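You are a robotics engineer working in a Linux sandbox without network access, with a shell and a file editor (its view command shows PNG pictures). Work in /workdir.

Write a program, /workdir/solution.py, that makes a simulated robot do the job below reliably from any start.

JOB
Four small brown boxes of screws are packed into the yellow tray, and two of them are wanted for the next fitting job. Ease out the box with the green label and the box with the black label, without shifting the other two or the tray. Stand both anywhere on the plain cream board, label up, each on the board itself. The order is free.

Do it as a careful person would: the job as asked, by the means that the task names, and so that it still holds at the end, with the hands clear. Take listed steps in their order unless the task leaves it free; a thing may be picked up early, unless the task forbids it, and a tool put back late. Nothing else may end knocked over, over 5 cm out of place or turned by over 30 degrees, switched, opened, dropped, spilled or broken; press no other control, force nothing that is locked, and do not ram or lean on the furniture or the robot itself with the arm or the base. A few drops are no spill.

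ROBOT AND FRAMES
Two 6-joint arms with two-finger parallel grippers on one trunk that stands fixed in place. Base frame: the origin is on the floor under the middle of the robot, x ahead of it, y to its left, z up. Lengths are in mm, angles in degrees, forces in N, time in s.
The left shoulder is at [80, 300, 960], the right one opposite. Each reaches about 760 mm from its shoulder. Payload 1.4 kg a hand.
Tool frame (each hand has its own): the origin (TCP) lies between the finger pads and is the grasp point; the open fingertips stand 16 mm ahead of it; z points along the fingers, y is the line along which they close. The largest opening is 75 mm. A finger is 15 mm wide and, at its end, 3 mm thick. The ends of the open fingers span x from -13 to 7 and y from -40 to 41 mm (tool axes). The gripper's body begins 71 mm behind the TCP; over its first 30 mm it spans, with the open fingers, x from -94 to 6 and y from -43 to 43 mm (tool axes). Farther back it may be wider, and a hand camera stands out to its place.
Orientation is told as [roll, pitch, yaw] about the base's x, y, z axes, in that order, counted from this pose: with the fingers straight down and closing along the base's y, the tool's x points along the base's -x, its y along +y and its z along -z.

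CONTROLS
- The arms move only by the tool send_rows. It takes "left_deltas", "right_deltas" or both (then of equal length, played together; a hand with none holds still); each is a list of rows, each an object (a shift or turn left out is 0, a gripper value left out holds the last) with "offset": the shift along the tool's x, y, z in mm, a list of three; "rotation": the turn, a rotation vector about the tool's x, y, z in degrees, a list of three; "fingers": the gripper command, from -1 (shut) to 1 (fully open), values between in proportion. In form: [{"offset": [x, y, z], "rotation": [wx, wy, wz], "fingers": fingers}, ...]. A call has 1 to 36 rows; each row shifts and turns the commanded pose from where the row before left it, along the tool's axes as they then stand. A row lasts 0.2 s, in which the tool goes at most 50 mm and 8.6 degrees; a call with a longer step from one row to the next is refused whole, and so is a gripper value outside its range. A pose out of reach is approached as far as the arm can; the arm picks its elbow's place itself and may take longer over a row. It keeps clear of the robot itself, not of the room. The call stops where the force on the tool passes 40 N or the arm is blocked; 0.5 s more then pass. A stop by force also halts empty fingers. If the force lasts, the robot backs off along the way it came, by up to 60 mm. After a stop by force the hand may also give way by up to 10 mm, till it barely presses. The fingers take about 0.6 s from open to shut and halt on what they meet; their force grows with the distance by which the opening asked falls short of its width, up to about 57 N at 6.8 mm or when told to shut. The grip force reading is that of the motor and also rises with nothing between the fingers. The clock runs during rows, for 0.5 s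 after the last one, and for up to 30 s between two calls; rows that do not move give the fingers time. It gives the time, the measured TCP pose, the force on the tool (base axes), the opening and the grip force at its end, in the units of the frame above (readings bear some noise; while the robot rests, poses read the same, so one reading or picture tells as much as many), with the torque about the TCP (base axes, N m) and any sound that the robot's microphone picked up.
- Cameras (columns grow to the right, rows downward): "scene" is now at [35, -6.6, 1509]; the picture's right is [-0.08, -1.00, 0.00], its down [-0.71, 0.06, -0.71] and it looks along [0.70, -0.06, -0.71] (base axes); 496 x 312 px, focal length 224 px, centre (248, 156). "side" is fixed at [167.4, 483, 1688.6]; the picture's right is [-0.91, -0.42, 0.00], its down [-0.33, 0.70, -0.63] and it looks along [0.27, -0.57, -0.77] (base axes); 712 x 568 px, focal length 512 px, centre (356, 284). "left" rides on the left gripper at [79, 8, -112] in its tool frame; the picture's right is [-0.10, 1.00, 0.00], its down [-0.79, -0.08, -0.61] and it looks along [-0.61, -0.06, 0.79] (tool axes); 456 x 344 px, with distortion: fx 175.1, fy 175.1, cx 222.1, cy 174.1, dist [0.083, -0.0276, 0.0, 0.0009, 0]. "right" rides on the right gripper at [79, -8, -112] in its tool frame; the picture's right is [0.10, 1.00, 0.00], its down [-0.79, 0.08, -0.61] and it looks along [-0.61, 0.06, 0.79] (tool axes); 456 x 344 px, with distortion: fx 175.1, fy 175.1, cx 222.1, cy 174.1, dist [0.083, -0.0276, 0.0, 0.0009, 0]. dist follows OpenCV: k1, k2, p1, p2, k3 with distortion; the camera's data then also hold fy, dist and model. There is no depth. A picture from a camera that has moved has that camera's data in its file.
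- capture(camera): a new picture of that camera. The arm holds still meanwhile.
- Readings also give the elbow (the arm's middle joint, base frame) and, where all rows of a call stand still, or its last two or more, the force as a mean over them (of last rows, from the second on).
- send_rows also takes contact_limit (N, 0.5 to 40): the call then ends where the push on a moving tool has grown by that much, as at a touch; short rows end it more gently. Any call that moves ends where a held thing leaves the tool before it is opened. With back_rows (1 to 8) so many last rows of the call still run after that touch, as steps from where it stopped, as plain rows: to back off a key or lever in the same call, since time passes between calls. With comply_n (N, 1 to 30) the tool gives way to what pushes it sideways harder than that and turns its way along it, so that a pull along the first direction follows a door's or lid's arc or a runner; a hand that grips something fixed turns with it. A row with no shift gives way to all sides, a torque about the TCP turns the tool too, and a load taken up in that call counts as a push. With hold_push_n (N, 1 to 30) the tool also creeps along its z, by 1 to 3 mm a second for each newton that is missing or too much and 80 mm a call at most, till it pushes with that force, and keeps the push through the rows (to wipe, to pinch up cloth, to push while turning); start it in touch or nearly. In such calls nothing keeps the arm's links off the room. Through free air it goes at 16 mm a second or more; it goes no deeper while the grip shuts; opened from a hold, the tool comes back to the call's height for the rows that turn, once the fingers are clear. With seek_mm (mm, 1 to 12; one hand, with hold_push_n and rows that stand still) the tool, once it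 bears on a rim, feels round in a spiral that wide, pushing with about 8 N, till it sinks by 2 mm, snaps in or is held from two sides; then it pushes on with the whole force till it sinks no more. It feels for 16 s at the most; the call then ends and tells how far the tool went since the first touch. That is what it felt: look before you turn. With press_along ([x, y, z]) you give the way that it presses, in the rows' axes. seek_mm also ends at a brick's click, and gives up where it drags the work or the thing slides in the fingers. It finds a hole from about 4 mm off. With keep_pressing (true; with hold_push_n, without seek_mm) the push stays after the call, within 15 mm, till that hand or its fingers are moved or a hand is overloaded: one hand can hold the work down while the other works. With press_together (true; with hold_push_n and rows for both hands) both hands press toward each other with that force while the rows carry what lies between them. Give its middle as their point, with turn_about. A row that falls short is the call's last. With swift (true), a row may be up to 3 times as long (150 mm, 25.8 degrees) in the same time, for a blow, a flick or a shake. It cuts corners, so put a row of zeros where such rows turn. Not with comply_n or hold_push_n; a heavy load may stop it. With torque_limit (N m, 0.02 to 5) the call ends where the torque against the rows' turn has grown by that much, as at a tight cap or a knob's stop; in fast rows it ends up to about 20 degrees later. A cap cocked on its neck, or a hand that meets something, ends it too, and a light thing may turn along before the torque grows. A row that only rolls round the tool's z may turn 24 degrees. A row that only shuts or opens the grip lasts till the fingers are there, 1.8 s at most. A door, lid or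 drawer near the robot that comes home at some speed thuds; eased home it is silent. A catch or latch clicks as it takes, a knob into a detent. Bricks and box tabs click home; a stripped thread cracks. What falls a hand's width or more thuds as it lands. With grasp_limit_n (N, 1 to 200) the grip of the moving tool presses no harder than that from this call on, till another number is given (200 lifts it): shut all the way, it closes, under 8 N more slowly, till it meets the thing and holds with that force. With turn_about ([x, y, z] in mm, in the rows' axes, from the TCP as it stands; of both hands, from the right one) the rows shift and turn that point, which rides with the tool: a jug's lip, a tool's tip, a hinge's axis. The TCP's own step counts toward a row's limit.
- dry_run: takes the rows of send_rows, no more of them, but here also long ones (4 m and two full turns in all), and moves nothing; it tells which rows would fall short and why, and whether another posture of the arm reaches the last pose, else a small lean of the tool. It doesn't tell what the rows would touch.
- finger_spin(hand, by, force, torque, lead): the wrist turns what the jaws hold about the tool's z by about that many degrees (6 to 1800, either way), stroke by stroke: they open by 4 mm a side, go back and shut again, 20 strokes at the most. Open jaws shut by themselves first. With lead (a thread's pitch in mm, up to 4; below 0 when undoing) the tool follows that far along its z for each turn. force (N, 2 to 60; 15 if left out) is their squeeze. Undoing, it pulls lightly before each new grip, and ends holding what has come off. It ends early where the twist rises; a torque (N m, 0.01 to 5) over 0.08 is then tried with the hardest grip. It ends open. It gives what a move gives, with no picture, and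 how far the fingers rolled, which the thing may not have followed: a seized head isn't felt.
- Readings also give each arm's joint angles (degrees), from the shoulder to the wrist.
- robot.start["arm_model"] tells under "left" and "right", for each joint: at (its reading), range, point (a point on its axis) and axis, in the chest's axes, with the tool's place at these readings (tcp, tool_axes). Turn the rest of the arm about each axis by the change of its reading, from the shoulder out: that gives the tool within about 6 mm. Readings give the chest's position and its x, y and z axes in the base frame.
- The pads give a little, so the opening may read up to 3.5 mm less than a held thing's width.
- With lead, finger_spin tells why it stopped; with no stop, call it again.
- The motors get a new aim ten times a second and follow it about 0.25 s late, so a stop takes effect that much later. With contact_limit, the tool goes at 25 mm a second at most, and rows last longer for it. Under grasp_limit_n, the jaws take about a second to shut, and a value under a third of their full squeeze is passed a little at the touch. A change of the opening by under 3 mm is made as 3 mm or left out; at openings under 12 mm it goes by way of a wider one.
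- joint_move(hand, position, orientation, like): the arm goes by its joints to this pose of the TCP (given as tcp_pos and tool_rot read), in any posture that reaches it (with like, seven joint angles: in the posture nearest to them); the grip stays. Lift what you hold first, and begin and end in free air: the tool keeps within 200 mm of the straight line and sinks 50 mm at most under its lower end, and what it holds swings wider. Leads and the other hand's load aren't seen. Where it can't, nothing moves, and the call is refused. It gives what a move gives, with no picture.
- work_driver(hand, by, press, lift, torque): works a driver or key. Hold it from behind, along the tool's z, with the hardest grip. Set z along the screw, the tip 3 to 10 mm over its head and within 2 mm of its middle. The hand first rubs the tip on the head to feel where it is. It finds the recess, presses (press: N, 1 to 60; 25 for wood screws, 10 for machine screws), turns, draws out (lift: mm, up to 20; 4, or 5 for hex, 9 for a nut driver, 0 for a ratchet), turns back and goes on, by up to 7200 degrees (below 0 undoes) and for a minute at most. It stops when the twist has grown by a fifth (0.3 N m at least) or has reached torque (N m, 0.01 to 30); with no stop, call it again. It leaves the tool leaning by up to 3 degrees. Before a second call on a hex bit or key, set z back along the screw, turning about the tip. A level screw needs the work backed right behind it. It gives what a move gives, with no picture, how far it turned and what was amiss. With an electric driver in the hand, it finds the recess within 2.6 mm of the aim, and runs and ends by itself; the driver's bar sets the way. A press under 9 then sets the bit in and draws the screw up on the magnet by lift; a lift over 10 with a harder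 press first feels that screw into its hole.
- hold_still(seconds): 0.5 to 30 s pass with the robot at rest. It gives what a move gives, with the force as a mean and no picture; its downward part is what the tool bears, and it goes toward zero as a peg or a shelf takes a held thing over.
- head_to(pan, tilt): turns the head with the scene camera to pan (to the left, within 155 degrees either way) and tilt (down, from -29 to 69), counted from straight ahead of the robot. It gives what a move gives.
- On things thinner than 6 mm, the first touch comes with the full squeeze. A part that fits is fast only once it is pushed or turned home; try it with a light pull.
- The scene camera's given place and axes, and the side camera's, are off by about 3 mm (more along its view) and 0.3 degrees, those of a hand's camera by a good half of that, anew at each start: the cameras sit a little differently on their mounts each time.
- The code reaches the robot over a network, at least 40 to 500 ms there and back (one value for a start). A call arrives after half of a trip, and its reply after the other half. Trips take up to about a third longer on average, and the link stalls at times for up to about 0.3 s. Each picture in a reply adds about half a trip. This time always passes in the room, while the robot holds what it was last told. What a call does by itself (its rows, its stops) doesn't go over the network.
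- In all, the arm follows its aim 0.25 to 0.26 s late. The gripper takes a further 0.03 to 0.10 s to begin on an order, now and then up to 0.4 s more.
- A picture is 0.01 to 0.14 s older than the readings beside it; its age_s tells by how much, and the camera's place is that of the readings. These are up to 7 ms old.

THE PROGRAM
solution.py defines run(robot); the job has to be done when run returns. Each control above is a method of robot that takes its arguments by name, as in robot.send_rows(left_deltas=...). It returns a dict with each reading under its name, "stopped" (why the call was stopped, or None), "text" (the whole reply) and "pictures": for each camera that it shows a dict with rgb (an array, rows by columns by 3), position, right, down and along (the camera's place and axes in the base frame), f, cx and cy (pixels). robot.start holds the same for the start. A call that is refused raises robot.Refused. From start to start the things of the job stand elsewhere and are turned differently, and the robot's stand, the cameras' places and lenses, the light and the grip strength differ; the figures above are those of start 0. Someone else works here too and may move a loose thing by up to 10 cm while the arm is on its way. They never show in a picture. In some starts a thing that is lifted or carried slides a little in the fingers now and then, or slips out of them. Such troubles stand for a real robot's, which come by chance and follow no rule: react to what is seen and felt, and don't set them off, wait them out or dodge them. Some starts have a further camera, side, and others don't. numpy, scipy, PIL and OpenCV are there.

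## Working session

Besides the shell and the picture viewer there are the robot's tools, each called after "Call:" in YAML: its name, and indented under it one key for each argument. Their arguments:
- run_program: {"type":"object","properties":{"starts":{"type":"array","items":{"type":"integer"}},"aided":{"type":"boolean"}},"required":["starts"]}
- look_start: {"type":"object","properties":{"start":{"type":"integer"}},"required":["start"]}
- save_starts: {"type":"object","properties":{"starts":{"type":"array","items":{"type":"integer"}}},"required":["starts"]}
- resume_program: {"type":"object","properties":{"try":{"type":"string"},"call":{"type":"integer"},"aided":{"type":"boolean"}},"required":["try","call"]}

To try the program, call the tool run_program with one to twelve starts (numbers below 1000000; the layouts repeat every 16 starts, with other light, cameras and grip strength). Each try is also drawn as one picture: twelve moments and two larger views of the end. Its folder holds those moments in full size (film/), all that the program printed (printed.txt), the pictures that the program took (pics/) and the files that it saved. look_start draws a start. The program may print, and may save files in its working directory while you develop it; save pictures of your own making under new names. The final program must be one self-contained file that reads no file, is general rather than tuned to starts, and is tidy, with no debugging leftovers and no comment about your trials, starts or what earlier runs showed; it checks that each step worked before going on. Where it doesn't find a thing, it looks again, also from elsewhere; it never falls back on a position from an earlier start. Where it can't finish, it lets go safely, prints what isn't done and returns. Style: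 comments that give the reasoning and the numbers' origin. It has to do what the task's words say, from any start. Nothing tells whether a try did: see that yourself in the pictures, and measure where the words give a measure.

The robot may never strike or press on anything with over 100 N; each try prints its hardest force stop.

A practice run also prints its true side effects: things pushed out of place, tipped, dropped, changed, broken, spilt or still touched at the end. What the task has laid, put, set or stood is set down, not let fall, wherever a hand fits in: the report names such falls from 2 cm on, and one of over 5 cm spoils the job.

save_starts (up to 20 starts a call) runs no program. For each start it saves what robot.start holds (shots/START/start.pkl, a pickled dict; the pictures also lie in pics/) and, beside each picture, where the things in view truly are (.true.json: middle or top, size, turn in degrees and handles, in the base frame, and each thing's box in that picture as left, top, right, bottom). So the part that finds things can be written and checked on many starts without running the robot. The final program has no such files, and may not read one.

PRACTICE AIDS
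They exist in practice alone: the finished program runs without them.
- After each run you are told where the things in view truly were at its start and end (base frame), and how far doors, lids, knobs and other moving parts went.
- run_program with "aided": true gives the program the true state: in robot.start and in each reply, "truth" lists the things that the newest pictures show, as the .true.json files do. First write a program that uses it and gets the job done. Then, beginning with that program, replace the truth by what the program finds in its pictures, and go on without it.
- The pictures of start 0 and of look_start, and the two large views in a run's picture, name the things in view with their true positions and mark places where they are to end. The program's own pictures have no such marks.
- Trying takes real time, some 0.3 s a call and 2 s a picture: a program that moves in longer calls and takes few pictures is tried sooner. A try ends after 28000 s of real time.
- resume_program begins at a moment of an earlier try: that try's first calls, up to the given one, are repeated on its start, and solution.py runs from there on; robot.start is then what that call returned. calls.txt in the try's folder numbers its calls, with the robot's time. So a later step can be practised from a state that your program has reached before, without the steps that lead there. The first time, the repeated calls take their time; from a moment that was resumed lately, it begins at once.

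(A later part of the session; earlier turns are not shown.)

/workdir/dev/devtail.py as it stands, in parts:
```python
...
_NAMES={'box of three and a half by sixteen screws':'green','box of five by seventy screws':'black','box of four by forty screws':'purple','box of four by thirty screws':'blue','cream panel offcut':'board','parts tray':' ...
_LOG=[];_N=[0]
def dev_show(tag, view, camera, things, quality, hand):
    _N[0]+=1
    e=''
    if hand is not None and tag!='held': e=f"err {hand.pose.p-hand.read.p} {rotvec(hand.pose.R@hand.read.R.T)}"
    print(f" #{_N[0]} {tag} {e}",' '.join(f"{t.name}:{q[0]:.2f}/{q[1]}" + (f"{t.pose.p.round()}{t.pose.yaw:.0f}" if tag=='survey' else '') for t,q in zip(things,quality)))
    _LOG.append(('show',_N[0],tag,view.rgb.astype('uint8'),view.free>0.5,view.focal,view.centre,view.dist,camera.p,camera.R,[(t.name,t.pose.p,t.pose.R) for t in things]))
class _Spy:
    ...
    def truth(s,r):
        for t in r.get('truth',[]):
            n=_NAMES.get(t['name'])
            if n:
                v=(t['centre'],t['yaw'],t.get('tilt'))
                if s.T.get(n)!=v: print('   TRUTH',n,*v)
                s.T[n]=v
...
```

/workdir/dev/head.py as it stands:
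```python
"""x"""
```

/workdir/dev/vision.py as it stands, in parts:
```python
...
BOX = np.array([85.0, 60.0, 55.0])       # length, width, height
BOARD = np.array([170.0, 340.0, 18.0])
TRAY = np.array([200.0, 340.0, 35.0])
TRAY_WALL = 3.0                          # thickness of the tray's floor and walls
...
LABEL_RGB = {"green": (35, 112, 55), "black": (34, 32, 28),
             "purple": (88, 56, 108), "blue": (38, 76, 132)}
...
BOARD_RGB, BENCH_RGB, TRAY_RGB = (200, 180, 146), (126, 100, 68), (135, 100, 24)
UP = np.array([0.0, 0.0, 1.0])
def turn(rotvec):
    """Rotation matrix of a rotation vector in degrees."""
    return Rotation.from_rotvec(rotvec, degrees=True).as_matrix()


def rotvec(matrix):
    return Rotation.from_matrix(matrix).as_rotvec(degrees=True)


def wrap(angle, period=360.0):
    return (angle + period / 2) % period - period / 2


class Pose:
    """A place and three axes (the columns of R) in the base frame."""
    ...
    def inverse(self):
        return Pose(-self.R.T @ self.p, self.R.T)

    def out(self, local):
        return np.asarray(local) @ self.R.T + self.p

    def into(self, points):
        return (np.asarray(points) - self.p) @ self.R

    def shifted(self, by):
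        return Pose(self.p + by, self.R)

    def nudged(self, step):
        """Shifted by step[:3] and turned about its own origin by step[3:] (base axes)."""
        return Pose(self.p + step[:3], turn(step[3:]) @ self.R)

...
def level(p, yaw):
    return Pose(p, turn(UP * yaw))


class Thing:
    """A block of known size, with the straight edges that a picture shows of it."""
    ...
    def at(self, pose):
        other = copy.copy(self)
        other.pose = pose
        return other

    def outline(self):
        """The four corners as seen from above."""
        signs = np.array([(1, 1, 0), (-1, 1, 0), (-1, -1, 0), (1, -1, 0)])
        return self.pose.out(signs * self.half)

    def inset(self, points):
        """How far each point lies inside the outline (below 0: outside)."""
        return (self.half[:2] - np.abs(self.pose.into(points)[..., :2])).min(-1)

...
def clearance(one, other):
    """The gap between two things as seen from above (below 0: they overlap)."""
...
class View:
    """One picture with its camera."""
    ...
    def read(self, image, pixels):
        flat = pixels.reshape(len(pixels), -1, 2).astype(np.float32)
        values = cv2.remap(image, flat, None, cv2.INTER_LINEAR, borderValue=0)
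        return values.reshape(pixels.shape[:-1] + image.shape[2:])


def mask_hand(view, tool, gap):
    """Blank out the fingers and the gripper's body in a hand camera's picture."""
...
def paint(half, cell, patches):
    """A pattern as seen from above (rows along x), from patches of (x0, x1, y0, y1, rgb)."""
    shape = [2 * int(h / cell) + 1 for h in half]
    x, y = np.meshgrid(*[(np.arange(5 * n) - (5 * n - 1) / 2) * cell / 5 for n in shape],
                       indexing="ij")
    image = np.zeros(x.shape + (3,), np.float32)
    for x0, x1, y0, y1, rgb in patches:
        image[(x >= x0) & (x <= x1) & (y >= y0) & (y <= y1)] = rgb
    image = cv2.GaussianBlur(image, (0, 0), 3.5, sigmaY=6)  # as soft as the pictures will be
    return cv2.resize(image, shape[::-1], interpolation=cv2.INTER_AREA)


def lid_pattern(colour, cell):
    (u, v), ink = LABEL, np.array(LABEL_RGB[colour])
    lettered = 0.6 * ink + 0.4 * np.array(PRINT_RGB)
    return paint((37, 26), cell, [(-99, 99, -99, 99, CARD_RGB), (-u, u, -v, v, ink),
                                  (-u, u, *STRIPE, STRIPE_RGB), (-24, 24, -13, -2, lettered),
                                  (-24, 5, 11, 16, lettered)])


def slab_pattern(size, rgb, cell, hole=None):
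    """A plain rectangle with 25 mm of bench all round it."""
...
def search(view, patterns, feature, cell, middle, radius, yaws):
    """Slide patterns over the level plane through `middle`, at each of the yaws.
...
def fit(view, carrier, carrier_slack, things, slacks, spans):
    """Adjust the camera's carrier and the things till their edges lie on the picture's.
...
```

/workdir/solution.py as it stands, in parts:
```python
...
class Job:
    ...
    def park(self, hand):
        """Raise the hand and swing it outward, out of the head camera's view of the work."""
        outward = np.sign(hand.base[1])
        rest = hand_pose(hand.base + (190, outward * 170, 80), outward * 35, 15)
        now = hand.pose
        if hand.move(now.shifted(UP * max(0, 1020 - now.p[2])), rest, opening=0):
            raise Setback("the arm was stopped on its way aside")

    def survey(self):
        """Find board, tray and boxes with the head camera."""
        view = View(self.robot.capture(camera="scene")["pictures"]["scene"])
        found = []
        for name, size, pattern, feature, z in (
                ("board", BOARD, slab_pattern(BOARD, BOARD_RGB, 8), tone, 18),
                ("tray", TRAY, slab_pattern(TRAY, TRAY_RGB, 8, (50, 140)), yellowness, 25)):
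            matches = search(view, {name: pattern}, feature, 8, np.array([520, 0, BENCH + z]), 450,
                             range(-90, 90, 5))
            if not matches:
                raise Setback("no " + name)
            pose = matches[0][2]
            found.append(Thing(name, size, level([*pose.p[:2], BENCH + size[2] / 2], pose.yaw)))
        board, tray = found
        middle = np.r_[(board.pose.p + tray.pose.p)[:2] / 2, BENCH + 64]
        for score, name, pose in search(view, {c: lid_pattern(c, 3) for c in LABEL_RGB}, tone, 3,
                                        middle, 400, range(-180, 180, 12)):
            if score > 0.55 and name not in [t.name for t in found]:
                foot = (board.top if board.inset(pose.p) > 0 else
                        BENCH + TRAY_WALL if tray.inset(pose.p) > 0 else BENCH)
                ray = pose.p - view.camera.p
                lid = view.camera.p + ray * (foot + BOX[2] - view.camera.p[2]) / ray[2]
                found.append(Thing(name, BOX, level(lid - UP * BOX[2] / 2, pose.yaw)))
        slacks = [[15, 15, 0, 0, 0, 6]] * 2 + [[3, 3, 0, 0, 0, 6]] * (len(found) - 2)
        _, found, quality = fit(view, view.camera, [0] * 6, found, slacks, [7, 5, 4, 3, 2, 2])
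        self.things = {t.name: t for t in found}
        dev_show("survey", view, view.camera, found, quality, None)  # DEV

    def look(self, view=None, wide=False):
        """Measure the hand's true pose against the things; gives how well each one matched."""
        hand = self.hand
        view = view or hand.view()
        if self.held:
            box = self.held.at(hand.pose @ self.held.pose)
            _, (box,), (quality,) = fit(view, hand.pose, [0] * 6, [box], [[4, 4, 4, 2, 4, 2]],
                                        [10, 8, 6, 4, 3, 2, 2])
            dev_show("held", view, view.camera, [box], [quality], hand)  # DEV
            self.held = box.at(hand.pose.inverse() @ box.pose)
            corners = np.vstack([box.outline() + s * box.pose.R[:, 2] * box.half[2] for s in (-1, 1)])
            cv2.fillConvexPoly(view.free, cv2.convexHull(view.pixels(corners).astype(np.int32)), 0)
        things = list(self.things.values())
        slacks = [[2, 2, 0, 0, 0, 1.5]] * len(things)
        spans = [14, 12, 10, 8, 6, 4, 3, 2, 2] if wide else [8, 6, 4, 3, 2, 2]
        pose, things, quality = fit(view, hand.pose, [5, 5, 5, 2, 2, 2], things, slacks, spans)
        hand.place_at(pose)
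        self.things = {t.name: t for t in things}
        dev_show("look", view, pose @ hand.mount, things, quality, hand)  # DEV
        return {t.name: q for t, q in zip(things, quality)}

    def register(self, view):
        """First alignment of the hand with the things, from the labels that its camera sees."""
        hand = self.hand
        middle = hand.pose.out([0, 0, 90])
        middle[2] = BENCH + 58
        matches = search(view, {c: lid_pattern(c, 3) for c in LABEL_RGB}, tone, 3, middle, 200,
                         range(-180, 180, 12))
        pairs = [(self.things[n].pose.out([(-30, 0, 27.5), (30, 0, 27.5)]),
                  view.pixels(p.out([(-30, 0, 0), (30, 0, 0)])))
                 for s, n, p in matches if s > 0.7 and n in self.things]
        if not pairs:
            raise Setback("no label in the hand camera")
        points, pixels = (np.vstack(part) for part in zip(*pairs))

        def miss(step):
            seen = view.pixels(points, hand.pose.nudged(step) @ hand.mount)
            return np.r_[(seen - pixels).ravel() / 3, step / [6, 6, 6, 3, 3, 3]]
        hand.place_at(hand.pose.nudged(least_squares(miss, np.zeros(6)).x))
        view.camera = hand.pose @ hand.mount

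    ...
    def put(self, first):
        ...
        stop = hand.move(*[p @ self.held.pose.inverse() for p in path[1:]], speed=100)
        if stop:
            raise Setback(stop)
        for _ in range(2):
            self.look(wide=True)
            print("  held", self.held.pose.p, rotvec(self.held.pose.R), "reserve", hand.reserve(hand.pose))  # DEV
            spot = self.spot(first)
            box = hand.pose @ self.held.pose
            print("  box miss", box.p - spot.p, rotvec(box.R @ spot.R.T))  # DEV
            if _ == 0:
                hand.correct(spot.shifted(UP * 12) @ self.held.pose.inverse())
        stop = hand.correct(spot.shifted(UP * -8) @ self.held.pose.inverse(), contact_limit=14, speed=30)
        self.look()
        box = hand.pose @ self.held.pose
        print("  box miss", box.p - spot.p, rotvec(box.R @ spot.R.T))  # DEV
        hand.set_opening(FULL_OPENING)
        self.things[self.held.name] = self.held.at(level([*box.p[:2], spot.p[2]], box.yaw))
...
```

```bash
cd /workdir/dev; cp job.py job_v1.py; cat > hand.py <<'E'


# ---------------------------------------------------------------------------
# The arm and its hand
# ---------------------------------------------------------------------------
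FINGERS_DOWN = np.diag([-1.0, 1.0, -1.0])
FULL_OPENING = 75.0
# The joints act as springs of 80 (arm) and 10 (wrist) N m a radian, and friction holds
# each at rest within this many degrees of its command. Both follow from how far the
# joint readings trail the command, with and without a load. A newton at the fingers
# pulls them down by some 6 mm, so a box of screws has to be allowed for.
STIFFNESS = np.array([80.0, 80.0, 80.0, 10.0, 10.0, 10.0])
FRICTION = np.array([0.3, 0.7, 0.6, 0.5, 0.4, 0.25])
# Half width of the two shut fingers (second row) along the tool's z (first row),
# measured in the hand camera on their face toward it, at tool x = 6.
WEDGE = np.array([[-40.0, -30.0, -20.0, -10.0, 0.0, 10.0], [20.7, 16.0, 11.2, 7.0, 5.0, 3.2]])


class Setback(Exception):
    """A step did not work out; the job goes on from a fresh look."""


def hand_pose(p, yaw, tilt):
    """Jaws level, fingers pointing down and leaning forward by `tilt`."""
    return Pose(p, turn(UP * yaw) @ turn([0, -tilt, 0]) @ FINGERS_DOWN)


def between(a, b, share):
    return Pose(a.p + share * (b.p - a.p), a.R @ turn(share * rotvec(a.R.T @ b.R)))


def difference(goal, now):
    return np.r_[goal.p - now.p, rotvec(goal.R @ now.R.T)]


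class Arm:
    """The geometry of one arm, from the robot's own model of it."""

    def __init__(self, start, side):
        model = {key: np.array(value) for key, value in start["arm_model"][side].items()}
        self.used = model["range"][:, 0] < model["range"][:, 1]
        self.zero = model["at"][self.used]
        self.points = model["point"][self.used] + start["chest position"]
        self.axes = [axis / np.linalg.norm(axis) for axis in model["axis"][self.used]]
        self.tool = Pose(model["tcp"] + start["chest position"], turn(rotvec(model["tool_axes"].T)))
        base, shoulder, elbow, wrist = self.points[:4]
        self.base = np.array([base[0], base[1], shoulder[2]])
        self.shoulder_out = np.linalg.norm(shoulder - self.base)
        self.length = np.linalg.norm(elbow - shoulder) + np.linalg.norm(wrist - elbow)
        self.wrist = self.tool.into(wrist)

    def forward(self, angles):
        """The tool's pose, and how it shifts and turns for one degree of each joint."""
        link, hinges = Pose(np.zeros(3), np.eye(3)), []
        for angle, point, axis in zip(angles - self.zero, self.points, self.axes):
            hinges.append((link.out(point), link.R @ axis))
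            swing = turn(axis * angle)
            link = link @ Pose(point - swing @ point, swing)
        tool = link @ self.tool
        return tool, np.transpose([np.r_[np.radians(np.cross(axis, tool.p - point)), axis]
                                   for point, axis in hinges])

    def solve(self, pose, angles):
        """The joint angles for `pose`, by damped Newton steps from `angles`."""
        for _ in range(12):
            tool, rates = self.forward(angles)
            step = np.linalg.solve(rates.T @ rates + 0.002 * np.eye(6), rates.T @ difference(pose, tool))
            angles = angles + np.clip(step, -8, 8)
            if np.abs(step).max() < 0.005:
                break
        return angles

    def sag(self, angles):
        """The degrees by which each joint must lead to bear one newton at the fingers."""
        lever = np.degrees(self.forward(angles)[1][2]) / 1000
        return np.degrees(lever / STIFFNESS)

    def reserve(self, pose):
        """How much of the arm's stretch is left at this pose (mm); exact when it points outward."""
        x, y, z = pose.out(self.wrist) - self.base
        return self.length - np.hypot(np.hypot(x, y) - self.shoulder_out, z)

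    def heading(self, point):
        """The yaw at which the hand points straight outward at this place."""
        return np.degrees(np.arctan2(point[1] - self.base[1], point[0] - self.base[0]))


class Hand:
    """One arm's hand. `read` is what its motors tell, `pose` where it truly is."""

    def __init__(self, robot, side):
        self.robot, self.side, self.arm = robot, side, Arm(robot.start, side)
        self.note(robot.start)
        self.aim = self.read
        self.error = Pose(np.zeros(3), np.eye(3))
        self.load = 0.0
        self.nominal_mount = self.read.inverse() @ View(robot.start["pictures"][side]).camera
        self.mount = self.nominal_mount
        self.calibrated = False

    def note(self, reply):
        lean = Rotation.from_euler("xyz", reply[self.side + "_tool_rot"], degrees=True)
        self.read = Pose(reply[self.side + "_tcp_pos"], lean.as_matrix() @ FINGERS_DOWN)
        self.angles = np.array(reply[self.side + "_joint angles"])[self.arm.used]
        self.gap = reply[self.side + "_finger_gap"]

    @property
    def pose(self):
        return self.read @ self.error

    def place_at(self, pose):
        """Take note that the hand was seen to be at `pose`."""
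        self.error = self.read.inverse() @ pose

    def send(self, rows, **limits):
        for first in range(0, len(rows), 36):
            reply = self.robot.send_rows(**{self.side + "_deltas": rows[first:first + 36]}, **limits)
            self.note(reply)
            if reply["stopped"]:
                self.aim = self.read
                raise Setback(reply["stopped"])

    def leads(self):
        """The joint angles, and by how much the command is ahead of each."""
        angles = self.arm.solve(self.read, self.angles)
        return angles, self.arm.solve(self.aim, angles) - angles

    def weigh(self):
        """The load that best explains the joints' leads (N, good to about 0.7)."""
        angles, leads = self.leads()
        per_newton = self.arm.sag(angles) / FRICTION
        return per_newton @ (leads / FRICTION) / (per_newton @ per_newton)

    def move(self, *poses, speed=170, load=None, opening=None):
        """Go through these true poses, starting and ending gently; `load` is the one at the end.

        The command leads each joint by what its share of the load and its friction take.
        """
        path = [self.read, *(pose @ self.error.inverse() for pose in poses)]
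        # A degree of turn counts as 6 mm, which keeps a row well under its 8.6 degrees.
        marks = np.cumsum([0] + [max(np.linalg.norm(b.p - a.p), 1e-6,
                                     6 * np.linalg.norm(rotvec(a.R.T @ b.R)))
                                 for a, b in zip(path, path[1:])])
        load = self.load if load is None else load
        strides = np.ones(int(marks[-1] / (0.2 * speed) + abs(load - self.load)) + 2)
        strides[[0, -1]] = 0.5
        angles, leads = self.leads()
        drag = np.clip(leads - self.load * self.arm.sag(angles), -2 * FRICTION, 2 * FRICTION)
        rows = []
        for share in np.cumsum(strides) / strides.sum():
            done = share * marks[-1]
            leg = int(np.clip(np.searchsorted(marks, done) - 1, 0, len(poses) - 1))
            goal = between(path[leg], path[leg + 1], (done - marks[leg]) / (marks[leg + 1] - marks[leg]))
            change = self.arm.solve(goal, angles) - angles
            angles = angles + change
            # Three quarters of the friction, so that a joint which runs easier does not overshoot.
            way = np.sign(change)
            drag += way * np.clip(0.75 * FRICTION - way * drag, 0, 6 * np.abs(change))
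            borne = self.load + share * (load - self.load)
            rows += self.rows_to(self.arm.forward(angles + drag + borne * self.arm.sag(angles))[0])
        if opening is not None:
            rows[0]["fingers"] = 2 * opening / FULL_OPENING - 1
        self.load = load
        self.send(rows)

    def rows_to(self, aim):
        """The row that takes the command to `aim`, or several if it would be too long."""
        start, rows = self.aim, []
        whole = difference(aim, start)
        count = int(max(np.linalg.norm(whole[:3]) / 48, np.linalg.norm(whole[3:]) / 8.3)) + 1
        for share in np.arange(1, count + 1) / count:
            there = between(start, aim, share)
            step, self.aim = self.aim.inverse() @ there, there
            rows.append({"offset": step.p.tolist(), "rotation": rotvec(step.R).tolist()})
        return rows

    def set_opening(self, opening, **limits):
        self.send([{"fingers": 2 * opening / FULL_OPENING - 1}, {"offset": [0, 0, 0]}], **limits)

    def view(self):
        view = View(self.robot.capture(camera=self.side)["pictures"][self.side])
        self.read = view.camera @ self.nominal_mount.inverse()
        view.camera = self.pose @ self.mount
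        mask_hand(view, self.pose, self.gap)
        return view

    def calibrate(self, view):
        """Find how the camera sits on its mount, from the outline of the shut fingers.

        It is off by up to about 3 mm, as much as a finger has to spare between two boxes.
        """
        z = np.arange(-40.0, 10.1)
        half = np.interp(z, *WEDGE)
        shifts = np.array([(0, y, z) for y in np.arange(-6, 6.1, 0.2)
                           for z in np.arange(-7, 7.1, 0.5)])
        light = np.log(view.rgb.mean(2) + 10)

        def light_at(y):
            points = np.stack([np.full_like(z, 6), y, z], 1) + shifts[:, None]
            return view.read(light, view.pixels(self.pose.out(points)))

        contrast = [np.clip(light_at(side * (half + 0.7)) - light_at(side * (half - 0.7)), -0.1, 0.5)
                    for side in (-1, 1)]
        best = (contrast[0] + contrast[1]).mean(1).argmax()
        print("CAL", shifts[best], contrast[0][best].mean().round(2), contrast[1][best].mean().round(2))  # DEV
        if min(side[best].mean() for side in contrast) < 0.1:
            return
        # Only the part across the line of sight can be seen, and only it matters.
        sight = np.array([6.0, 0.0, -10.0]) - self.mount.p
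        shift = shifts[best] - sight * (shifts[best] @ sight) / (sight @ sight)
        self.mount, self.calibrated = self.mount.shifted(-shift), True
        view.camera = self.pose @ self.mount
E
cat > job.py <<'E'


# ---------------------------------------------------------------------------
# The job
# ---------------------------------------------------------------------------
BENCH = 900.0
TILT = 45.0
GRIP_FORCE = 22.0


class Job:
    def __init__(self, robot):
        self.robot = robot
        self.hand, self.other_hand = Hand(robot, "right"), Hand(robot, "left")
        self.things = {}
        self.held = None   # the box in the hand, its pose in the tool's frame

    def park(self, hand):
        """Raise the hand and swing it outward, out of the head camera's view of the work."""
        outward = np.sign(hand.arm.base[1])
        rest = hand_pose(hand.arm.base + (190, outward * 170, 80), outward * 35, 15)
        now = hand.pose
        hand.move(now.shifted(UP * max(0, 1020 - now.p[2])), rest, opening=0)

    def survey(self):
        """Find board, tray and boxes with the head camera."""
        view = View(self.robot.capture(camera="scene")["pictures"]["scene"])
        found = []
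        for name, size, pattern, feature, z in (
                ("board", BOARD, slab_pattern(BOARD, BOARD_RGB, 8), tone, 18),
                ("tray", TRAY, slab_pattern(TRAY, TRAY_RGB, 8, (50, 140)), yellowness, 25)):
            matches = search(view, {name: pattern}, feature, 8, np.array([520, 0, BENCH + z]), 450,
                             range(-90, 90, 5))
            if not matches:
                raise Setback("no " + name)
            pose = matches[0][2]
            found.append(Thing(name, size, level([*pose.p[:2], BENCH + size[2] / 2], pose.yaw)))
        board, tray = found
        middle = np.r_[(board.pose.p + tray.pose.p)[:2] / 2, BENCH + 64]
        for score, name, pose in search(view, {c: lid_pattern(c, 3) for c in LABEL_RGB}, tone, 3,
                                        middle, 400, range(-180, 180, 12)):
            if score > 0.55 and name not in [t.name for t in found]:
                foot = (board.top if board.inset(pose.p) > 0 else
                        BENCH + TRAY_WALL if tray.inset(pose.p) > 0 else BENCH)
                ray = pose.p - view.camera.p
                lid = view.camera.p + ray * (foot + BOX[2] - view.camera.p[2]) / ray[2]
                found.append(Thing(name, BOX, level(lid - UP * BOX[2] / 2, pose.yaw)))
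        slacks = [[15, 15, 0, 0, 0, 6]] * 2 + [[3, 3, 0, 0, 0, 6]] * (len(found) - 2)
        _, found, quality = fit(view, view.camera, [0] * 6, found, slacks, [7, 5, 4, 3, 2, 2])
        self.things = {t.name: t for t in found}
        dev_show("survey", view, view.camera, found, quality, None)  # DEV

    def look(self, view=None, wide=False, loose=0.7):
        """Measure the hand's true pose against the things; gives how well each one matched."""
        hand = self.hand
        view = view or hand.view()
        if self.held:
            box = self.held.at(hand.pose @ self.held.pose)
            _, (box,), (quality,) = fit(view, hand.pose, [0] * 6, [box], [[4, 4, 4, 2, 4, 2]],
                                        [10, 8, 6, 4, 3, 2, 2])
            self.held = box.at(hand.pose.inverse() @ box.pose)
            dev_show("held", view, view.camera, [box], [quality], hand)  # DEV
            corners = np.vstack([box.outline() + s * box.pose.R[:, 2] * box.half[2] for s in (-1, 1)])
            cv2.fillConvexPoly(view.free, cv2.convexHull(view.pixels(corners).astype(np.int32)), 0)
        things = list(self.things.values())
        spans = [14, 12, 10, 8, 6, 4, 3] if wide else [8, 6, 4, 3]
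        slack = [5, 5, 5, 2, 2, 2]
        pose, _, _ = fit(view, hand.pose, slack, things, [[0] * 6] * len(things), spans)
        view.camera = pose @ hand.mount
        pose, things, quality = fit(view, pose, slack, things, [[loose, loose, 0, 0, 0, 0.7 * loose]] * len(things),
                                    [5, 4, 3, 2, 2] if loose > 1 else [3, 2, 2])
        hand.place_at(pose)
        self.things = {t.name: t for t in things}
        dev_show("look", view, pose @ hand.mount, things, quality, hand)  # DEV
        return {t.name: q for t, q in zip(things, quality)}

    def register(self, view):
        """First alignment of the hand with the things, from the labels that its camera sees."""
        hand = self.hand
        middle = hand.pose.out([0, 0, 90])
        middle[2] = BENCH + 58
        matches = search(view, {c: lid_pattern(c, 3) for c in LABEL_RGB}, tone, 3, middle, 200,
                         range(-180, 180, 12))
        pairs = [(self.things[n].pose.out([(-30, 0, 27.5), (30, 0, 27.5)]),
                  view.pixels(p.out([(-30, 0, 0), (30, 0, 0)])))
                 for s, n, p in matches if s > 0.7 and n in self.things]
        if not pairs:
            raise Setback("no label in the hand camera")
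        points, pixels = (np.vstack(part) for part in zip(*pairs))

        def miss(step):
            seen = view.pixels(points, hand.pose.nudged(step) @ hand.mount)
            return np.r_[(seen - pixels).ravel() / 3, step / [6, 6, 6, 3, 3, 3]]
        result = least_squares(miss, np.zeros(6))
        print("  register", result.x, result.cost.round(1))  # DEV
        if np.abs(result.fun).max() > 3:
            raise Setback("the boxes are not where they were seen")
        hand.place_at(hand.pose.nudged(result.x))
        view.camera = hand.pose @ hand.mount

    def grip_pose(self, name, above):
        box = self.things[name]
        return hand_pose(box.pose.out([0, 0, box.half[2] + above]), wrap(box.pose.yaw, 180), TILT)

    def pick(self, name):
        hand = self.hand
        grip = self.grip_pose(name, 0)
        hand.move(hand_pose(grip.p + turn(UP * grip.yaw) @ (-60, 0, 80), grip.yaw, 27), opening=0)
        view = hand.view()
        if not hand.calibrated:
            hand.calibrate(view)
        self.register(view)
        self.look(view, loose=2)
        for above in (34, 11, -5):
            for _ in range(6):
                hand.move(self.grip_pose(name, above), opening=68, speed=120 if above == 34 else 50)
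                quality = self.look(wide=above == 34)
                if quality[name][0] < 0.5:
                    raise Setback("the box is not where it was seen")
                goal = self.grip_pose(name, above)
                miss = level(goal.p, goal.yaw).into(hand.pose.p)
                print("  miss", above, miss, rotvec(hand.pose.R @ goal.R.T))  # DEV
                if (np.abs(miss) < (5, 1.2 if above > 0 else 2.5, 4 if above > 0 else 2)).all():
                    break
        hand.set_opening(0, grasp_limit_n=GRIP_FORCE)
        self.look()
        box = self.things.pop(name)
        self.held = box.at(hand.pose.inverse() @ box.pose)
        print("  held", self.held.pose.p, rotvec(self.held.pose.R))  # DEV
        start = hand.pose
        goal, load = start.shifted(UP * 12), 2.0
        for _ in range(5):
            hand.move(goal, speed=30, load=load)
            hand.load = load = hand.weigh()
            print("  lift miss", difference(hand.pose, goal), "load", round(load, 1))  # DEV
            if hand.pose.p[2] > goal.p[2] - 5:
                break
        goal = start.shifted(UP * 75)
        hand.move(goal, speed=50)
        print("  lift miss", difference(hand.pose, goal), "load", round(hand.weigh(), 1))  # DEV
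        self.look(wide=True)
        print("  held", self.held.pose.p, rotvec(self.held.pose.R))  # DEV

    def spot(self, box, grip, others):
        """The place on the board that is easiest to reach; `grip` is the hand in the box's frame."""
        board, arm = self.things["board"], self.hand.arm
        best, choice = -np.inf, None
        for u, v in itertools.product(np.arange(-45, 46, 5), np.arange(-130, 131, 5)):
            p = board.pose.out([u, v, board.half[2] + box.half[2]])
            for off in (0, -15, -30):
                there = box.at(level(p, arm.heading(p) + off - grip.yaw))
                merit = arm.reserve(there.pose @ grip) + off / 10
                if (merit > best and board.inset(there.outline()).min() > 16
                        and all(clearance(there, other) > 26 for other in others)):
                    best, choice = merit, there
        if choice is None:
            raise Setback("no room on the board")
        return choice

    def put(self, first):
        hand = self.hand
        start = hand.pose @ self.held.pose
        grip = self.held.pose.inverse()
        others = [t for t in self.things.values() if t.name != "board"]
        spot = self.spot(self.held, grip, others)
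        if first:
            spot = self.spot(self.held, grip, others + [spot])
        print("  spot", spot.pose.p, round(spot.pose.yaw), "reserve", round(hand.arm.reserve(spot.pose @ grip)))  # DEV
        on_board = self.things["board"].pose.inverse() @ spot.pose
        goal = spot.pose.shifted(UP * 18)
        path = []
        for share in np.linspace(0, 1, 25):
            box = self.held.at(between(start, goal, share))
            foot = max([t.top + 18 for t in self.things.values() if clearance(box, t) < 20] + [BENCH + 36])
            path.append(Pose([*box.pose.p[:2], foot + 27.5], box.pose.R))
        for a, b in zip(path, path[1:]):
            b.p[2] = max(b.p[2], a.p[2] - 0.7 * np.linalg.norm((a.p - b.p)[:2]))
        path.append(goal)
        hand.move(*[p @ grip for p in path[1:]], speed=100)
        print("  carry miss", difference(hand.pose, goal @ grip), "load", round(hand.weigh(), 1))  # DEV
        for above in (12, -2, None):
            quality = self.look(wide=True)
            print("  held", self.held.pose.p, rotvec(self.held.pose.R))  # DEV
            goal = self.things["board"].pose @ on_board
            print("  box miss", difference(hand.pose @ self.held.pose, goal))  # DEV
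            if quality["board"][0] < 0.5:
                self.robot.capture(camera="scene")  # DEV
                raise Setback("the board is not where it was seen")
            if above is None:
                break
            hand.move(goal.shifted(UP * above) @ self.held.pose.inverse(), speed=30)
        hand.move(hand.pose.shifted(UP * -2), load=0)
        print("  load", round(hand.weigh(), 1))  # DEV
        hand.set_opening(FULL_OPENING)
        box = hand.pose @ self.held.pose
        self.things[self.held.name] = self.held.at(level([*box.p[:2], spot.pose.p[2]], box.yaw))
        self.held = None
        self.look(loose=2)
        back = turn(UP * hand.pose.yaw) @ (-1, 0, 0)
        hand.move(hand.pose.shifted(UP * 35 + 20 * back), hand.pose.shifted(UP * 70 + 80 * back), speed=90)


def run(robot):
    job = Job(robot)
    try:
        job.park(job.other_hand)
        job.park(job.hand)
        robot.head_to(pan=-3, tilt=50)
        for name in ("black", "green"):
            job.survey()
            job.pick(name)
            job.put(name == "black")
            job.park(job.hand)
        job.survey()
    except Setback as why:
        print("setback", why)
        job.hand.view()  # DEV
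        job.hand.robot.capture(camera="scene")  # DEV
E
cat > build.sh <<'E'
#!/bin/bash
cd /workdir/dev
if [ "$1" = final ]; then cat head.py vision.py hand.py job.py | grep -v '# DEV$' > ../solution.py
else cat head.py vision.py hand.py job.py devtail.py $2 > ../solution.py; fi
python3 -m py_compile ../solution.py
E
python3 - <<'E'
import re
s=open('devtail.py').read()
s=s.replace("v=(t['centre'],t['yaw'],t.get('tilt'))","v=(t['centre'],round(wrap(t['yaw']+0.5)-0.5),t.get('tilt'))")
# keep long prints out of the tool reply: write them to a file
s=s.replace("_LOG=[];_N=[0]","_LOG=[];_N=[0]\n_OUT=open('dev.txt','w');_print=print\ndef print(*a,**k):\n    _print(*a,**k,file=_OUT);_OUT.flush()\n    if str(a[0]).lower().startswith(('setback','traceback','not done','done')): _print(str(' '.join(map(str,a)))[:400])")
open('devtail.py','w').write(s)
E
./build.sh; cd ..; python3 - <<'E'
import sys,pickle,numpy as np,time
sys.path.insert(0,'/workdir')
import os;os.chdir('/tmp')
import solution as S
d=pickle.load(open('/workdir/shots/0/start.pkl','rb'))
A=S.Arm(d,'right')
q=A.zero.copy()
t=time.time()
for p,yaw,tilt in (((530,-223,953),0,45),((490,60,968),40,45),((490,130,968),45,45),((490,60,968),10,45)):
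    g=S.hand_pose(p,yaw,tilt);q=A.solve(g,A.solve(g,q));print(q,S.difference(A.forward(q)[0],g),A.sag(q).round(2)*10,A.reserve(g),A.forward(q)[1][2]@A.sag(q))
print(time.time()-t)
E
```

```text
[ 11.3  16.3 100.9  18.3  98.    8.1] [ 0.  0.  0. -0.  0. -0.] [ 0.  -3.3 -2.7 -7.8  0.7 -0. ] 142.0711018365484 6.301733938505789
[39.9 34.6 71.  29.3 89.9 -0.1] [-0. -0. -0.  0. -0. -0.] [ 0.  -3.9 -2.8 -7.9 -0.  -0. ] 63.168633068347674 7.491164847166797
[45.  49.2 46.3 39.5 90.  -0. ] [-0. -0. -0.  0. -0. -0.] [ 0.  -4.2 -2.8 -7.9 -0.  -0. ] 20.723462990017197 8.134372625207845
[ 45.   39.8  61.5  39.4 113.9  26.3] [-0. -0. -0.  0. -0.  0.] [ 0.  -3.9 -2.6 -6.7  2.2 -0. ] 42.147940628681056 6.867516951478422
0.015141487121582031
```

Call:
run_program:
  starts: [0,1,3]
  aided: true

```text
start 0: the program ran to its end; ended at 96 s after 57 calls; force stops 0; side effects: none; picture: runs/004_start0/film.png
truly, at the start (base frame, mm): box of three and a half by sixteen screws middle [530.0, -223.0, 930.0], turned 180.0 degrees; cream panel offcut middle [519.0, 114.0, 909.0], turned -177.0 degrees; box of five by seventy screws middle [530.0, -297.0, 930.0], turned 180.0 degrees; parts tray middle [530.0, -260.0, 917.0], turned 90.0 degrees; box of four by thirty screws middle [530.0, -371.0, 930.0], turned 180.0 degrees; box of four by forty screws middle [530.0, -149.0, 930.0], turned -180.0 degrees; abrasives drawer middle [589.0, 386.0, 782.0], slid to 0.0 (shut 0.0, open 336.0); edging drawer middle [589.0, -147.0, 782.0], slid to 0.0 (shut 0.0, open 336.0); hinge borer middle [660.0, 500.0, 1089.0], turned -90.0 degrees; dowelled frame middle [470.0, -721.0, 915.0], turned -90.0 degrees; disc sander switch middle [657.0, -30.0, 917.0], turned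 to -8.0 degrees (shut -8.0, open 8.0)
truly, at the end (base frame, mm): box of three and a half by sixteen screws middle [511.0, 10.0, 945.0], turned -143.0 degrees; cream panel offcut middle [519.0, 114.0, 909.0], turned -177.0 degrees; box of five by seventy screws middle [508.0, 124.0, 945.0], turned -137.0 degrees; box of four by thirty screws middle [530.0, -371.0, 930.0], turned 180.0 degrees; dowelled frame middle [470.0, -721.0, 915.0], turned -90.0 degrees; parts tray middle [530.0, -260.0, 917.0], turned 90.0 degrees; open-ended spanner middle [585.0, -671.0, 902.0], turned -86.0 degrees; borer clamp arm middle [630.0, 677.0, 1014.0], turned to 84.4 degrees (shut -2.0, open 87.0); box of four by forty screws middle [530.0, -149.0, 930.0], turned 180.0 degrees; frame stile middle [470.0, -834.0, 915.0], slid to 0.0 (shut 0.0, open 12.0); abrasives drawer middle [589.0, 386.0, 782.0], slid to 0.0 (shut 0.0, open 336.0); hinge borer middle [660.0, 500.0, 1089.0], turned -90.0 degrees
truly, parts that move: abrasives drawer slides from 0 (shut) to 336 (open) mm: 0 at the start, 0 to 0 on the way, 0 at the end; edging drawer slides from 0 (shut) to 336 (open) mm: 0 at the start, 0 to 0 on the way, 0 at the end; disc sander switch turns from -8 (shut) to 8 (open) degrees: -8 at the start, -8 to -8 on the way, -8 at the end; borer clamp arm turns from -2 (shut) to 87 (open) degrees: 84.4 at the start, 84.4 to 84.4 on the way, 84.4 at the end; frame stile slides from 0 (shut) to 12 (open) mm: 0 at the start, 0 to 0 on the way, 0 at the end; edging iron dial turns from 0 (shut) to 120 (open) degrees: 0 at the start, 0 to 0 on the way, 0 at the end; disc sander disc turns from 0 (shut) to 360 (open) degrees: -0 at the start, -0 to -0 on the way, -0 at the end; worktop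 bolt nut turns from 0 (shut) to 1080 (open) degrees: -0 at the start, -0 to -0 on the way, -0 at the end

start 1: the program ran to its end; ended at 108 s after 68 calls; force stops 0; side effects: none; picture: runs/004_start1/film.png
truly, at the start (base frame, mm): box of three and a half by sixteen screws middle [480.0, -223.0, 930.0], turned 180.0 degrees; cream panel offcut middle [425.0, 113.0, 909.0], turned 177.0 degrees; box of five by seventy screws middle [480.0, -297.0, 930.0], turned 180.0 degrees; box of four by thirty screws middle [480.0, -371.0, 930.0], turned 180.0 degrees; dowelled frame middle [420.0, -721.0, 915.0], turned -90.0 degrees; parts tray middle [480.0, -260.0, 917.0], turned 90.0 degrees; abrasives drawer middle [539.0, 386.0, 782.0], slid to 0.0 (shut 0.0, open 336.0); hinge borer middle [610.0, 500.0, 1089.0], turned -90.0 degrees; open-ended spanner middle [535.0, -671.0, 902.0], turned -86.0 degrees; hinge borer bit middle [648.0, 500.0, 1015.0], turned to 0.0 degrees (shut 0.0, open 360.0); hinge borer switch middle [697.0, 355.0, 968.0], turned to -8.0 degrees (shut -8.0, open 8.0); box of four by forty screws middle [480.0, -149.0, 930.0], turned -180.0 degrees; hinge borer head middle [675.0, 500.0, 1117.0], slid to -0.0 (shut 0.0, open 69.0); frame stile middle [420.0, -834.0, 915.0], slid to 0.0 (shut 0.0, open 12.0)
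truly, at the end (base frame, mm): box of three and a half by sixteen screws middle [408.0, 18.0, 945.0], turned -137.0 degrees; cream panel offcut middle [425.0, 113.0, 909.0], turned 177.0 degrees; box of five by seventy screws middle [414.0, 140.0, 945.0], turned -145.0 degrees; box of four by thirty screws middle [480.0, -371.0, 930.0], turned 180.0 degrees; dowelled frame middle [420.0, -721.0, 915.0], turned -90.0 degrees; parts tray middle [480.0, -260.0, 917.0], turned 90.0 degrees; open-ended spanner middle [535.0, -671.0, 902.0], turned -86.0 degrees; borer clamp arm middle [580.0, 677.0, 1014.0], turned to 84.4 degrees (shut -2.0, open 87.0); hinge borer middle [610.0, 500.0, 1089.0], turned -90.0 degrees; abrasives drawer middle [539.0, 386.0, 782.0], slid to 0.0 (shut 0.0, open 336.0); hinge borer bit middle [648.0, 500.0, 1015.0], turned to 0.0 degrees (shut 0.0, open 360.0); box of four by forty screws middle [480.0, -149.0, 930.0], turned 180.0 degrees; borer toggle clamp middle [580.0, 716.0, 1008.0], turned to 85.0 degrees (shut 0.0, open 85.0); frame stile middle [420.0, -834.0, 915.0], slid to 0.0 (shut 0.0, open 12.0); hinge borer head middle [675.0, 500.0, 1117.0], slid to -0.0 (shut 0.0, open 69.0); worktop joint middle [660.0, -627.0, 919.0], turned -90.0 degrees
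truly, parts that move: abrasives drawer slides from 0 (shut) to 336 (open) mm: 0 at the start, 0 to 0 on the way, 0 at the end; hinge borer bit turns from 0 (shut) to 360 (open) degrees: 0 at the start, 0 to 0 on the way, 0 at the end; hinge borer switch turns from -8 (shut) to 8 (open) degrees: -8 at the start, -8 to -8 on the way, -8 at the end; hinge borer head slides from 0 (shut) to 69 (open) mm: -0 at the start, -0 to -0 on the way, -0 at the end; frame stile slides from 0 (shut) to 12 (open) mm: 0 at the start, 0 to 0 on the way, 0 at the end; borer clamp arm turns from -2 (shut) to 87 (open) degrees: 84.4 at the start, 84.4 to 84.4 on the way, 84.4 at the end; borer toggle clamp turns from 0 (shut) to 85 (open) degrees: 85 at the start, 85 to 85 on the way, 85 at the end; edging drawer slides from 0 (shut) to 336 (open) mm: 0 at the start, 0 to 0 on the way, 0 at the end

start 3: the program ran to its end; ended at 38 s after 24 calls; force stops 0; side effects: box of five by seventy screws was let fall 3 cm into its place; picture: runs/004_start3/film.png
truly, at the start (base frame, mm): box of three and a half by sixteen screws middle [580.0, -223.0, 930.0], turned 180.0 degrees; cream panel offcut middle [593.0, 110.0, 909.0], turned -180.0 degrees; box of five by seventy screws middle [580.0, -297.0, 930.0], turned 180.0 degrees; parts tray middle [580.0, -260.0, 917.0], turned 90.0 degrees; box of four by thirty screws middle [580.0, -371.0, 930.0], turned 180.0 degrees; box of four by forty screws middle [580.0, -149.0, 930.0], turned -180.0 degrees; abrasives drawer middle [639.0, 386.0, 782.0], slid to 0.0 (shut 0.0, open 336.0); edging drawer middle [639.0, -147.0, 782.0], slid to 0.0 (shut 0.0, open 336.0)
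truly, at the end (base frame, mm): box of three and a half by sixteen screws middle [580.0, -223.0, 930.0], turned 180.0 degrees; cream panel offcut middle [593.0, 110.0, 909.0], turned -180.0 degrees; box of five by seventy screws middle [583.0, -298.0, 930.0], turned -180.0 degrees; box of four by thirty screws middle [580.0, -371.0, 930.0], turned 180.0 degrees; parts tray middle [580.0, -260.0, 917.0], turned 90.0 degrees; box of four by forty screws middle [580.0, -149.0, 930.0], turned 180.0 degrees; edging iron dial middle [833.0, -287.0, 961.0], turned to 0.0 degrees (shut 0.0, open 120.0); edging iron middle [843.0, -287.0, 970.0], turned -1.0 degrees; iron rest middle [848.0, -290.0, 909.0], turned 0.0 degrees; edging drawer middle [639.0, -147.0, 782.0], slid to 0.0 (shut 0.0, open 336.0); disc sander switch middle [707.0, -30.0, 917.0], turned to -8.0 degrees (shut -8.0, open 8.0); worktop joint middle [760.0, -627.0, 919.0], turned -90.0 degrees; worktop bolt nut middle [760.0, -603.0, 928.0], turned to -0.0 degrees (shut 0.0, open 1080.0); disc sander disc middle [810.0, 30.0, 1025.0], turned to -0.0 degrees (shut 0.0, open 360.0); open-ended spanner middle [635.0, -671.0, 902.0], turned -86.0 degrees; disc sander middle [820.0, 30.0, 1005.0], turned -90.0 degrees
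truly, parts that move: abrasives drawer slides from 0 (shut) to 336 (open) mm: 0 at the start, 0 to 0 on the way, 0 at the end; edging drawer slides from 0 (shut) to 336 (open) mm: 0 at the start, 0 to 0 on the way, 0 at the end; edging iron dial turns from 0 (shut) to 120 (open) degrees: 0 at the start, 0 to 0 on the way, 0 at the end; disc sander switch turns from -8 (shut) to 8 (open) degrees: -8 at the start, -8 to -8 on the way, -8 at the end; worktop bolt nut turns from 0 (shut) to 1080 (open) degrees: -0 at the start, -0 to -0 on the way, -0 at the end; disc sander disc turns from 0 (shut) to 360 (open) degrees: -0 at the start, -0 to -0 on the way, -0 at the end
setback stopped in row 6 (right hand): the held thing left the tool; the commanded pose is now the measured one
```

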